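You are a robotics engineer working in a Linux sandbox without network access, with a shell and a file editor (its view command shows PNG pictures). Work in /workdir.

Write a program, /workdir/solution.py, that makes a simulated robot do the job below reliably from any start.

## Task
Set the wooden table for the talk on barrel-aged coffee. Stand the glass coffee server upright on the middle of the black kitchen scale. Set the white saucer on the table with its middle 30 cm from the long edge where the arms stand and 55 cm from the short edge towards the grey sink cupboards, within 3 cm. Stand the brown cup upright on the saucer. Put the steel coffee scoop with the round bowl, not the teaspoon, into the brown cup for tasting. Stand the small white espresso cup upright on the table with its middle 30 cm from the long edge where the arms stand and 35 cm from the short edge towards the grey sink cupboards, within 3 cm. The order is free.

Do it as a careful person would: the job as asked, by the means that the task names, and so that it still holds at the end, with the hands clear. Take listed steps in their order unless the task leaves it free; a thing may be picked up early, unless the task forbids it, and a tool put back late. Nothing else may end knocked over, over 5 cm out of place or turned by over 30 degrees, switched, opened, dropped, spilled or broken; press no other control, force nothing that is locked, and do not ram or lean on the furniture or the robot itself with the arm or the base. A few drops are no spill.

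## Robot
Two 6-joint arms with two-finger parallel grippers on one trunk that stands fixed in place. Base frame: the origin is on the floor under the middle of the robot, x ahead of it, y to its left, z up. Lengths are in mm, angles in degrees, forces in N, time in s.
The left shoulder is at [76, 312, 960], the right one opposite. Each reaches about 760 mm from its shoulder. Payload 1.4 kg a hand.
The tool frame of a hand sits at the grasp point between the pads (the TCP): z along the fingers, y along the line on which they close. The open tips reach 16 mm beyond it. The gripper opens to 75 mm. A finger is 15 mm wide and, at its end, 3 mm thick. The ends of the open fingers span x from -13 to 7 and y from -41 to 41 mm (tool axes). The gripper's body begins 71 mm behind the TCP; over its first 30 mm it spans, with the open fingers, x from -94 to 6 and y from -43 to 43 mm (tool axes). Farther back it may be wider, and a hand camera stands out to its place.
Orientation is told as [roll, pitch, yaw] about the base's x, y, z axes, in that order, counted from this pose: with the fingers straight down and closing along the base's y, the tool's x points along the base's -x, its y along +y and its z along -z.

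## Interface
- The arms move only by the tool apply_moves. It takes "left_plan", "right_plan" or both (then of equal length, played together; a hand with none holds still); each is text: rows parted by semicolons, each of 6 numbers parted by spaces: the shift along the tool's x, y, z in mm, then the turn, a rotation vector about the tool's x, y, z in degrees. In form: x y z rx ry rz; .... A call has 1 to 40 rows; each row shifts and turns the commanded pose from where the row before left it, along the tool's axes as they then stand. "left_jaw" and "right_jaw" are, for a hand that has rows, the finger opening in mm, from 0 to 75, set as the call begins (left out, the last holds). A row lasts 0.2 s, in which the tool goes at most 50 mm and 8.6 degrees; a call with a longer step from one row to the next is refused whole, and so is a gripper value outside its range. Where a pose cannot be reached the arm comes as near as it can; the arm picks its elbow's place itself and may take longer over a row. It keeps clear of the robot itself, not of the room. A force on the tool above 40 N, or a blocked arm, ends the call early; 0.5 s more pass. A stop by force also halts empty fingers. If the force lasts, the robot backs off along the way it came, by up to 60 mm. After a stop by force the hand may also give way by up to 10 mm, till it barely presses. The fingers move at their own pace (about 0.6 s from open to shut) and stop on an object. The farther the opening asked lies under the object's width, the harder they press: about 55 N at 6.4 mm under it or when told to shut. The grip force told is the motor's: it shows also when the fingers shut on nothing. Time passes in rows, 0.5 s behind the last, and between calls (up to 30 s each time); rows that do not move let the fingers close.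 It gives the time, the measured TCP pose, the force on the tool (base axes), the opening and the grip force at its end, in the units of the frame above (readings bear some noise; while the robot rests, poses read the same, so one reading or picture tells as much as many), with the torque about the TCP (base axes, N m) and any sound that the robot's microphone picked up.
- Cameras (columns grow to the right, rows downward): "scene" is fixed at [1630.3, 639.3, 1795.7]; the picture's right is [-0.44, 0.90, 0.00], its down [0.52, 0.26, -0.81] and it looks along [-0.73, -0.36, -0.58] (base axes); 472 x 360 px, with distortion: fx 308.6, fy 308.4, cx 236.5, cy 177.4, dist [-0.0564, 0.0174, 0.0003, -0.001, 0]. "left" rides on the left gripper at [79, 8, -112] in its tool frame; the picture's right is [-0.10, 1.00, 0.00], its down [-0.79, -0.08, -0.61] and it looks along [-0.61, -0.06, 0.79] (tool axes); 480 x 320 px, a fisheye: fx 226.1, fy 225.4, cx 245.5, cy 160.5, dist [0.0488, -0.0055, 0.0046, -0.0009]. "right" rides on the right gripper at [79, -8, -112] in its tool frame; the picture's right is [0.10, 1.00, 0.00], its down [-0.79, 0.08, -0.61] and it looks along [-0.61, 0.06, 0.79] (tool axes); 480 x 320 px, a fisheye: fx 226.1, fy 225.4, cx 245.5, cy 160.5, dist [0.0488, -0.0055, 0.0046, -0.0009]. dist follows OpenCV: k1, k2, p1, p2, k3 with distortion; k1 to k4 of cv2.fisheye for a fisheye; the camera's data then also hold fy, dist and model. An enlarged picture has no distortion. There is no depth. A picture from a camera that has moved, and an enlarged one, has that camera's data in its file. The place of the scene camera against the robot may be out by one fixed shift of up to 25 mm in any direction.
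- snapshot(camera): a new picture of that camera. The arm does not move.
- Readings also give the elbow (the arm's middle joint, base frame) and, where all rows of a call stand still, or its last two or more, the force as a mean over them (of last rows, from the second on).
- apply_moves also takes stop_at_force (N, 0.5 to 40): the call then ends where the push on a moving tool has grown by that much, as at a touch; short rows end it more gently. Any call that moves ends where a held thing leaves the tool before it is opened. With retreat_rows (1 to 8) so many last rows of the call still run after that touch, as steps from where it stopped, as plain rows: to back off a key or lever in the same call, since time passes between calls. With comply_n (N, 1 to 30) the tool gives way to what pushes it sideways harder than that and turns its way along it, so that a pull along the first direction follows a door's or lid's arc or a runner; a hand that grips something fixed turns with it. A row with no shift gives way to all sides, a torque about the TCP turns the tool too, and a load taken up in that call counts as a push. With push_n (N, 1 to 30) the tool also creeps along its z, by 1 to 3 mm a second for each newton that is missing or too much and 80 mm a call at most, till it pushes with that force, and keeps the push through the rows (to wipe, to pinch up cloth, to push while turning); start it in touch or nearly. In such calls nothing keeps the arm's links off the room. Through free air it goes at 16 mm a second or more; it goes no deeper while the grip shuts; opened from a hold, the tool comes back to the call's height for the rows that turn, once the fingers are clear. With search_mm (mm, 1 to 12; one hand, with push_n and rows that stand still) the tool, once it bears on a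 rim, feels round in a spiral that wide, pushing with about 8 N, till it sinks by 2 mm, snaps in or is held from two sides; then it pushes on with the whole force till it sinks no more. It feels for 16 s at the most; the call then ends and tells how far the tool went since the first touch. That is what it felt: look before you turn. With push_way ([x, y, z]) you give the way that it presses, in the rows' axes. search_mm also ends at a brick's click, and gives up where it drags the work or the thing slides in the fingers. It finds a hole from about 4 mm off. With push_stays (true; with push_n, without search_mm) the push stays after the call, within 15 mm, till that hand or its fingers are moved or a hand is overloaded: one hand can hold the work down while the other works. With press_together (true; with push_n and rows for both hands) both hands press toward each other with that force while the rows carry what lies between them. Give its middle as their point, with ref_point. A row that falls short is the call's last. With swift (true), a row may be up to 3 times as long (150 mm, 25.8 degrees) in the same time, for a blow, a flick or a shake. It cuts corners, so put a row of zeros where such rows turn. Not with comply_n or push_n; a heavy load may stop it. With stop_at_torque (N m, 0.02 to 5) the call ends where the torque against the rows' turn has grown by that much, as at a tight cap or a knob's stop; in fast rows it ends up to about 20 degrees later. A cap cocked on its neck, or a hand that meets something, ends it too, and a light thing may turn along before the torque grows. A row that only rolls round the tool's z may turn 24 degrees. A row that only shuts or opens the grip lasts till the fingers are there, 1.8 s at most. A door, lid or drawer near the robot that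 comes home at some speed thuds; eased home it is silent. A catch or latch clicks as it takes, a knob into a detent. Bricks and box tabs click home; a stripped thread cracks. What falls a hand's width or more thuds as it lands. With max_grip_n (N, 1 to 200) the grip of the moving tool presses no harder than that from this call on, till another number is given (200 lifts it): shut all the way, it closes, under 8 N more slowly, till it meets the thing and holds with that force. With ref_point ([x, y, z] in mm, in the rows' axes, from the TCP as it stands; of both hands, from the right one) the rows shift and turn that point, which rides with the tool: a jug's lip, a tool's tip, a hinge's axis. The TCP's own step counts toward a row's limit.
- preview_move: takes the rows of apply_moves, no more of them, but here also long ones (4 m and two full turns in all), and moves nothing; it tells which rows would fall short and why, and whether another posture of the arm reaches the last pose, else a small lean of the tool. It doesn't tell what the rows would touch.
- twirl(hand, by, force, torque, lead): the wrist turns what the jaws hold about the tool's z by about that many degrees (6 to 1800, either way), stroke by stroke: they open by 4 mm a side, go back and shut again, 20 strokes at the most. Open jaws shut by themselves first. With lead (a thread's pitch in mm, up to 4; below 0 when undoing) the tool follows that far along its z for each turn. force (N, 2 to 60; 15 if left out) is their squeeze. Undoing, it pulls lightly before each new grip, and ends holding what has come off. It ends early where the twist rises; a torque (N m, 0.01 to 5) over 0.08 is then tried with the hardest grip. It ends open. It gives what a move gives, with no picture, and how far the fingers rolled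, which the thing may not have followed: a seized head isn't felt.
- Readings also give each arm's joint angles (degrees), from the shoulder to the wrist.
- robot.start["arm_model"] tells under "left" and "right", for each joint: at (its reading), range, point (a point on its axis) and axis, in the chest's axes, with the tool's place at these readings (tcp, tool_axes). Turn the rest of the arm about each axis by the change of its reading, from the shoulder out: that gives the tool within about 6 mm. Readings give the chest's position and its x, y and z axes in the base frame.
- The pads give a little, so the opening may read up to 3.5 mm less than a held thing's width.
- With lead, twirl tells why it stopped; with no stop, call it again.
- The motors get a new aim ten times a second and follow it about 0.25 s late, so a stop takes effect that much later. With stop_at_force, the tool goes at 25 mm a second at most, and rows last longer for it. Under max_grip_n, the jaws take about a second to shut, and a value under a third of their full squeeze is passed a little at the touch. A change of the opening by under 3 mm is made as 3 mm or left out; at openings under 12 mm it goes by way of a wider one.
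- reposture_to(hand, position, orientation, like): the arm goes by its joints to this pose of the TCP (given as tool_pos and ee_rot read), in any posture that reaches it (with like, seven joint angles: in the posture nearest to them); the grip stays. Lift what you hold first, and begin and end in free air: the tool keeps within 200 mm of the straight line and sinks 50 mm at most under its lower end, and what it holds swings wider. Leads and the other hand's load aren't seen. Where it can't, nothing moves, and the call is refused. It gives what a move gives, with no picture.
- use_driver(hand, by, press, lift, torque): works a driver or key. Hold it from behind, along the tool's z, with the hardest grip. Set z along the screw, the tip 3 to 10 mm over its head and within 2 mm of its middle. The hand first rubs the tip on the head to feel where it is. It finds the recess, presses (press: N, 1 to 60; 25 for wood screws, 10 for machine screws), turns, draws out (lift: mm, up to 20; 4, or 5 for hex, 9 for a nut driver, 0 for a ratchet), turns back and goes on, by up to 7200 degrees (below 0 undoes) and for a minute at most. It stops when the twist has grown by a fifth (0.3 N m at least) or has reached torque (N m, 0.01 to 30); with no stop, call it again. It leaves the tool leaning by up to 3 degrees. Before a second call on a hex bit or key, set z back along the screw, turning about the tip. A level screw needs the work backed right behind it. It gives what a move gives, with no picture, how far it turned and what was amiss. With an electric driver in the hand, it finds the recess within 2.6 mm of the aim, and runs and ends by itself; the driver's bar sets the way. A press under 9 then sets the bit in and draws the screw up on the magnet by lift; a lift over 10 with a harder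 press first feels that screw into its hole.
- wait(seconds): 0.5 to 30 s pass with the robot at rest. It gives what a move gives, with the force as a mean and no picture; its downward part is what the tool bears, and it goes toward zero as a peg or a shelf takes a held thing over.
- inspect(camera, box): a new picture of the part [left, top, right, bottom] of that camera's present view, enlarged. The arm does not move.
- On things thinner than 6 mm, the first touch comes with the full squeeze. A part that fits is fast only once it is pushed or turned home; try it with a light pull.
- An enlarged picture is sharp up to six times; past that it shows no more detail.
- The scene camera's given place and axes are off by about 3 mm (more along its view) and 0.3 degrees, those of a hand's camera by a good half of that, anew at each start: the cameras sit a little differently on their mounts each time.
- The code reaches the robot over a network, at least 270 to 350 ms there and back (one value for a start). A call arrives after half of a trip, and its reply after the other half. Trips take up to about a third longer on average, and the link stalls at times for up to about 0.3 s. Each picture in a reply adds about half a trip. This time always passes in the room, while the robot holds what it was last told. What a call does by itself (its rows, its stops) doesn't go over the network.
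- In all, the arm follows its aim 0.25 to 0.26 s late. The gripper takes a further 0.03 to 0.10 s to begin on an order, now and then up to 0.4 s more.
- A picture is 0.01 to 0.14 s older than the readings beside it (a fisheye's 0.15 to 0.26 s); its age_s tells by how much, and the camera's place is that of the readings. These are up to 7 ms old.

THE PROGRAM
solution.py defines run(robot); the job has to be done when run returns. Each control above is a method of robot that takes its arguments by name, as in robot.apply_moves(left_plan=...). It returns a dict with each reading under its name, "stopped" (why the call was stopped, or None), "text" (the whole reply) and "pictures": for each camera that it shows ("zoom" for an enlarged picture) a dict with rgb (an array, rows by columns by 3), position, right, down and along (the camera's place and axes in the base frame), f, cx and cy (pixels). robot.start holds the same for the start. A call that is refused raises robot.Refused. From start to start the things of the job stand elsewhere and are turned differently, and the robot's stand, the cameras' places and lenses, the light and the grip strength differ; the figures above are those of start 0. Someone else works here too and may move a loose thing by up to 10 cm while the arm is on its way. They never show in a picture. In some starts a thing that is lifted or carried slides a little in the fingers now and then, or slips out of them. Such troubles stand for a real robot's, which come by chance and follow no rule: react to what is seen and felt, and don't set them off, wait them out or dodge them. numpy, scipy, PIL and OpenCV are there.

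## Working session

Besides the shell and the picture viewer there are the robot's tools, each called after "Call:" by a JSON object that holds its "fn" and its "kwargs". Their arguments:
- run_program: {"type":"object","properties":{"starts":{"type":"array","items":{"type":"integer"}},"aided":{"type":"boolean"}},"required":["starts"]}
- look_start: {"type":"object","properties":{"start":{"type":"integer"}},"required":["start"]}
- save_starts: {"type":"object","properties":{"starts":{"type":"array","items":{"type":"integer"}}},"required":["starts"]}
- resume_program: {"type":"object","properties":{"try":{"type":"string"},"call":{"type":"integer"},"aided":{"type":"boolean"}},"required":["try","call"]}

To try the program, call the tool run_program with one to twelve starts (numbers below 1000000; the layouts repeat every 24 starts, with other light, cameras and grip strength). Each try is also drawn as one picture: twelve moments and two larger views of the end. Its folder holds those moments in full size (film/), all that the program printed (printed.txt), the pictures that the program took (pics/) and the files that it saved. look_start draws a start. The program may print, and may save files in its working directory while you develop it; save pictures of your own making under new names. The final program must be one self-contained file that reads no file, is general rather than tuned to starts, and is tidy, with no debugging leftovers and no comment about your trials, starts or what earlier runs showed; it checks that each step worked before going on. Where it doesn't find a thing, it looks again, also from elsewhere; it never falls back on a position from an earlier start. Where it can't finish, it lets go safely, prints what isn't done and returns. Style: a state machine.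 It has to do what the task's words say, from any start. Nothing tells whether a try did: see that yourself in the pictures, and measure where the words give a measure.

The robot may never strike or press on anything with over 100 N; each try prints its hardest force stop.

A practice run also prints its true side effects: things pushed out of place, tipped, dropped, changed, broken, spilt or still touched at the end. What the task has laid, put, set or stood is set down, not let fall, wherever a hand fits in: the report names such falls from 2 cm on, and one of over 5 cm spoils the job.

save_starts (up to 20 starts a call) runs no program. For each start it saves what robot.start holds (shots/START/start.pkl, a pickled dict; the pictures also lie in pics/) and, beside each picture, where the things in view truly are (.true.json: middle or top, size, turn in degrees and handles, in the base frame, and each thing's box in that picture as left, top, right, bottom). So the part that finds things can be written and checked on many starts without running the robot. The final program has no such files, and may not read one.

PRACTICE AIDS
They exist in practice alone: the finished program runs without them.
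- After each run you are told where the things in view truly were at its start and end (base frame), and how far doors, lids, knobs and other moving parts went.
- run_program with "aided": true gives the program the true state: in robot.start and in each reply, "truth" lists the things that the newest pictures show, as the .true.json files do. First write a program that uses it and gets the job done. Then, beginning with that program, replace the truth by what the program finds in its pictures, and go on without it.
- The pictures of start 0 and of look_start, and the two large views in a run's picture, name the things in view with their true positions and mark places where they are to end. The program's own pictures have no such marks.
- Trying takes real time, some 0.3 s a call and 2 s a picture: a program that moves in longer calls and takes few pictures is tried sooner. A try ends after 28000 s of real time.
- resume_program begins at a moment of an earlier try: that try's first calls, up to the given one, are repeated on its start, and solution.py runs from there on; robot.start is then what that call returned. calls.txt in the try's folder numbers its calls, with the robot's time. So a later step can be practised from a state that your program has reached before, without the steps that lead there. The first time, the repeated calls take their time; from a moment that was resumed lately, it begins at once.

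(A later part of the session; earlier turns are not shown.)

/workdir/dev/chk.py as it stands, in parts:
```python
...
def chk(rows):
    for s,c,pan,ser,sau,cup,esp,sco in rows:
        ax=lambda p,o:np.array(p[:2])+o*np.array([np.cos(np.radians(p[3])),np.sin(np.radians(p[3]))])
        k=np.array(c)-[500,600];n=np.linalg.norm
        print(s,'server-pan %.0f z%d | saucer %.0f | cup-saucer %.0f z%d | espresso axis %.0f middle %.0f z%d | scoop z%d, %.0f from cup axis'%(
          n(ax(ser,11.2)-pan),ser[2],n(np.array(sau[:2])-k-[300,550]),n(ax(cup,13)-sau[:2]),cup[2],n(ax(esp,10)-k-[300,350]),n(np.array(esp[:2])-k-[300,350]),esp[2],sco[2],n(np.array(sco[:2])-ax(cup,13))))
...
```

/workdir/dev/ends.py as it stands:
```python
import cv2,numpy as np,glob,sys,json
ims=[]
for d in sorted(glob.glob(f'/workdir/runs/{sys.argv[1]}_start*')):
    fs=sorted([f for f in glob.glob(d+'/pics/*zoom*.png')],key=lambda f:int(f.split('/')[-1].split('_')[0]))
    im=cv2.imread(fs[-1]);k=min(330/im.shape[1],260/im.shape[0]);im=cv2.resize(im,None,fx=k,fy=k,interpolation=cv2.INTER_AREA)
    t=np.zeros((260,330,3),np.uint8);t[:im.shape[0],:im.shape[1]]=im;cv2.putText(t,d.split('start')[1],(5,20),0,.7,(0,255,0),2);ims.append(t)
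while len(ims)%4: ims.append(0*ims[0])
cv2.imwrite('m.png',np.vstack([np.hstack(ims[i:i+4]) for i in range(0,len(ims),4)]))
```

```bash
cd /workdir/dev; python3 - <<'E'
from chk import chk
chk([
(240012,(850,175),(625,470),(619,455,978,95),(652,119),(645,117,935,30),(662,-67,922,-114),(629,109,959)),
(240013,(850,175),(722,470),(720,461,978,48),(656,127),(664,113,935,77),(662,-69,922,-123),(645,147,959)),
(240014,(900,-75),(738,259),(727,273,978,-51),(703,-121),(692,-124,935,5),(705,-333,922,80),(678,-139,959)),
(240015,(800,125),(610,420),(598,428,978,-47),(603,73),(617,66,935,142),(604,-137,922,100),(584,54,959)),
(240016,(850,-25),(688,186),(682,169,978,64),(649,-75),(654,-64,935,-83),(650,-270,922,-51),(632,-58,959)),
(240017,(800,225),(638,590),(623,591,978,-4),(604,174),(601,183,935,-69),(609,-11,922,-82),(582,149,959)),
(240018,(800,225),(638,485),(630,496,978,-58),(604,169),(601,177,935,-35),(602,-28,922,12),(589,148,960)),
(240019,(800,-75),(638,163),(638,148,978,96),(598,-124),(599,-112,935,-103),(604,-319,922,-84),(567,-138,959)),
(240020,(850,75),(688,423),(687,433,978,-90),(657,22),(670,8,935,141),(665,-172,922,-156),(633,-2,959)),
(240021,(850,75),(661,370),(662,359,978,105),(645,21),(653,30,935,-114),(664,-172,922,-140),(618,9,959)),
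(240022,(850,75),(688,398),(678,390,978,50),(652,25),(658,13,935,141),(645,-169,922,-26),(616,15,960)),
(240023,(800,-125),(638,111),(626,101,978,38),(597,-174),(609,-178,935,165),(613,-385,922,156),(569,-187,959))])
E
python3 ends.py 049; cd ..; cmp solution.py dev/clean_v5.py && cmp solution.py runs/049_start240023/solution.py && echo "final file = tested file"; grep -n -i "pickle\|truth\|open(\|imread\|imwrite\|start [0-9]\|trial\|debug" solution.py; grep -n "^import\|^from" solution.py; grep -n "#" solution.py | grep -v -- "-----"; for k in "slipped in" "left the tool\|watch: .* not in the fingers" "grasp: .* not in the fingers" "cannot reach" "passed its limit" "not done"; do echo "$k: $(grep -l "$k" runs/04[6-9]_start*/printed.txt | wc -l)"; done; grep -n "apply_moves" runs/049_start240012/calls.txt | wc -l
```

```text
240012 server-pan 8 z978 | saucer 6 | cup-saucer 6 z935 | espresso axis 8 middle 14 z922 | scoop z959, 31 from cup axis
240013 server-pan 6 z978 | saucer 6 | cup-saucer 11 z935 | espresso axis 7 middle 13 z922 | scoop z959, 31 from cup axis
240014 server-pan 7 z978 | saucer 5 | cup-saucer 3 z935 | espresso axis 7 middle 9 z922 | scoop z959, 31 from cup axis
240015 server-pan 4 z978 | saucer 4 | cup-saucer 4 z935 | espresso axis 3 middle 13 z922 | scoop z959, 30 from cup axis
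240016 server-pan 7 z978 | saucer 1 | cup-saucer 7 z935 | espresso axis 7 middle 5 z922 | scoop z959, 30 from cup axis
240017 server-pan 4 z978 | saucer 4 | cup-saucer 4 z935 | espresso axis 11 middle 17 z922 | scoop z959, 32 from cup axis
240018 server-pan 3 z978 | saucer 7 | cup-saucer 8 z935 | espresso axis 12 middle 4 z922 | scoop z960, 31 from cup axis
240019 server-pan 4 z978 | saucer 2 | cup-saucer 2 z935 | espresso axis 6 middle 7 z922 | scoop z959, 32 from cup axis
240020 server-pan 2 z978 | saucer 8 | cup-saucer 7 z935 | espresso axis 6 middle 15 z922 | scoop z959, 32 from cup axis
240021 server-pan 2 z978 | saucer 6 | cup-saucer 4 z935 | espresso axis 7 middle 14 z922 | scoop z959, 31 from cup axis
240022 server-pan 3 z978 | saucer 2 | cup-saucer 6 z935 | espresso axis 4 middle 8 z922 | scoop z960, 32 from cup axis
240023 server-pan 4 z978 | saucer 3 | cup-saucer 1 z935 | espresso axis 7 middle 16 z922 | scoop z959, 30 from cup axis
final file = tested file
8:import contextlib
9:import copy
10:import itertools
11:from dataclasses import dataclass, field, replace
12:from enum import Enum
14:import cv2
15:import numpy as np
16:from scipy.ndimage import maximum_filter1d
17:from scipy.spatial.transform import Rotation
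slipped in: 10
left the tool\|watch: .* not in the fingers: 6
grasp: .* not in the fingers: 1
cannot reach: 8
passed its limit: 1
not done: 0
233
```

View /workdir/dev/m.png

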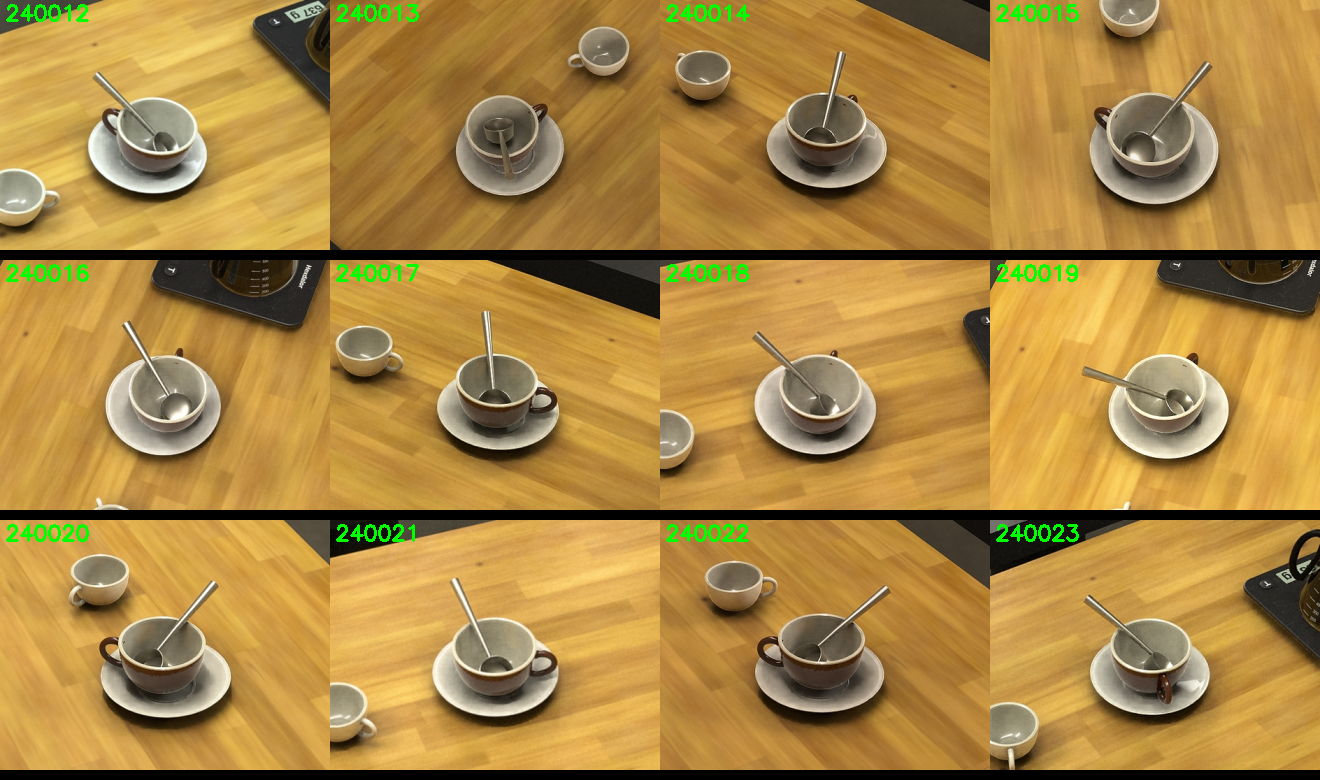

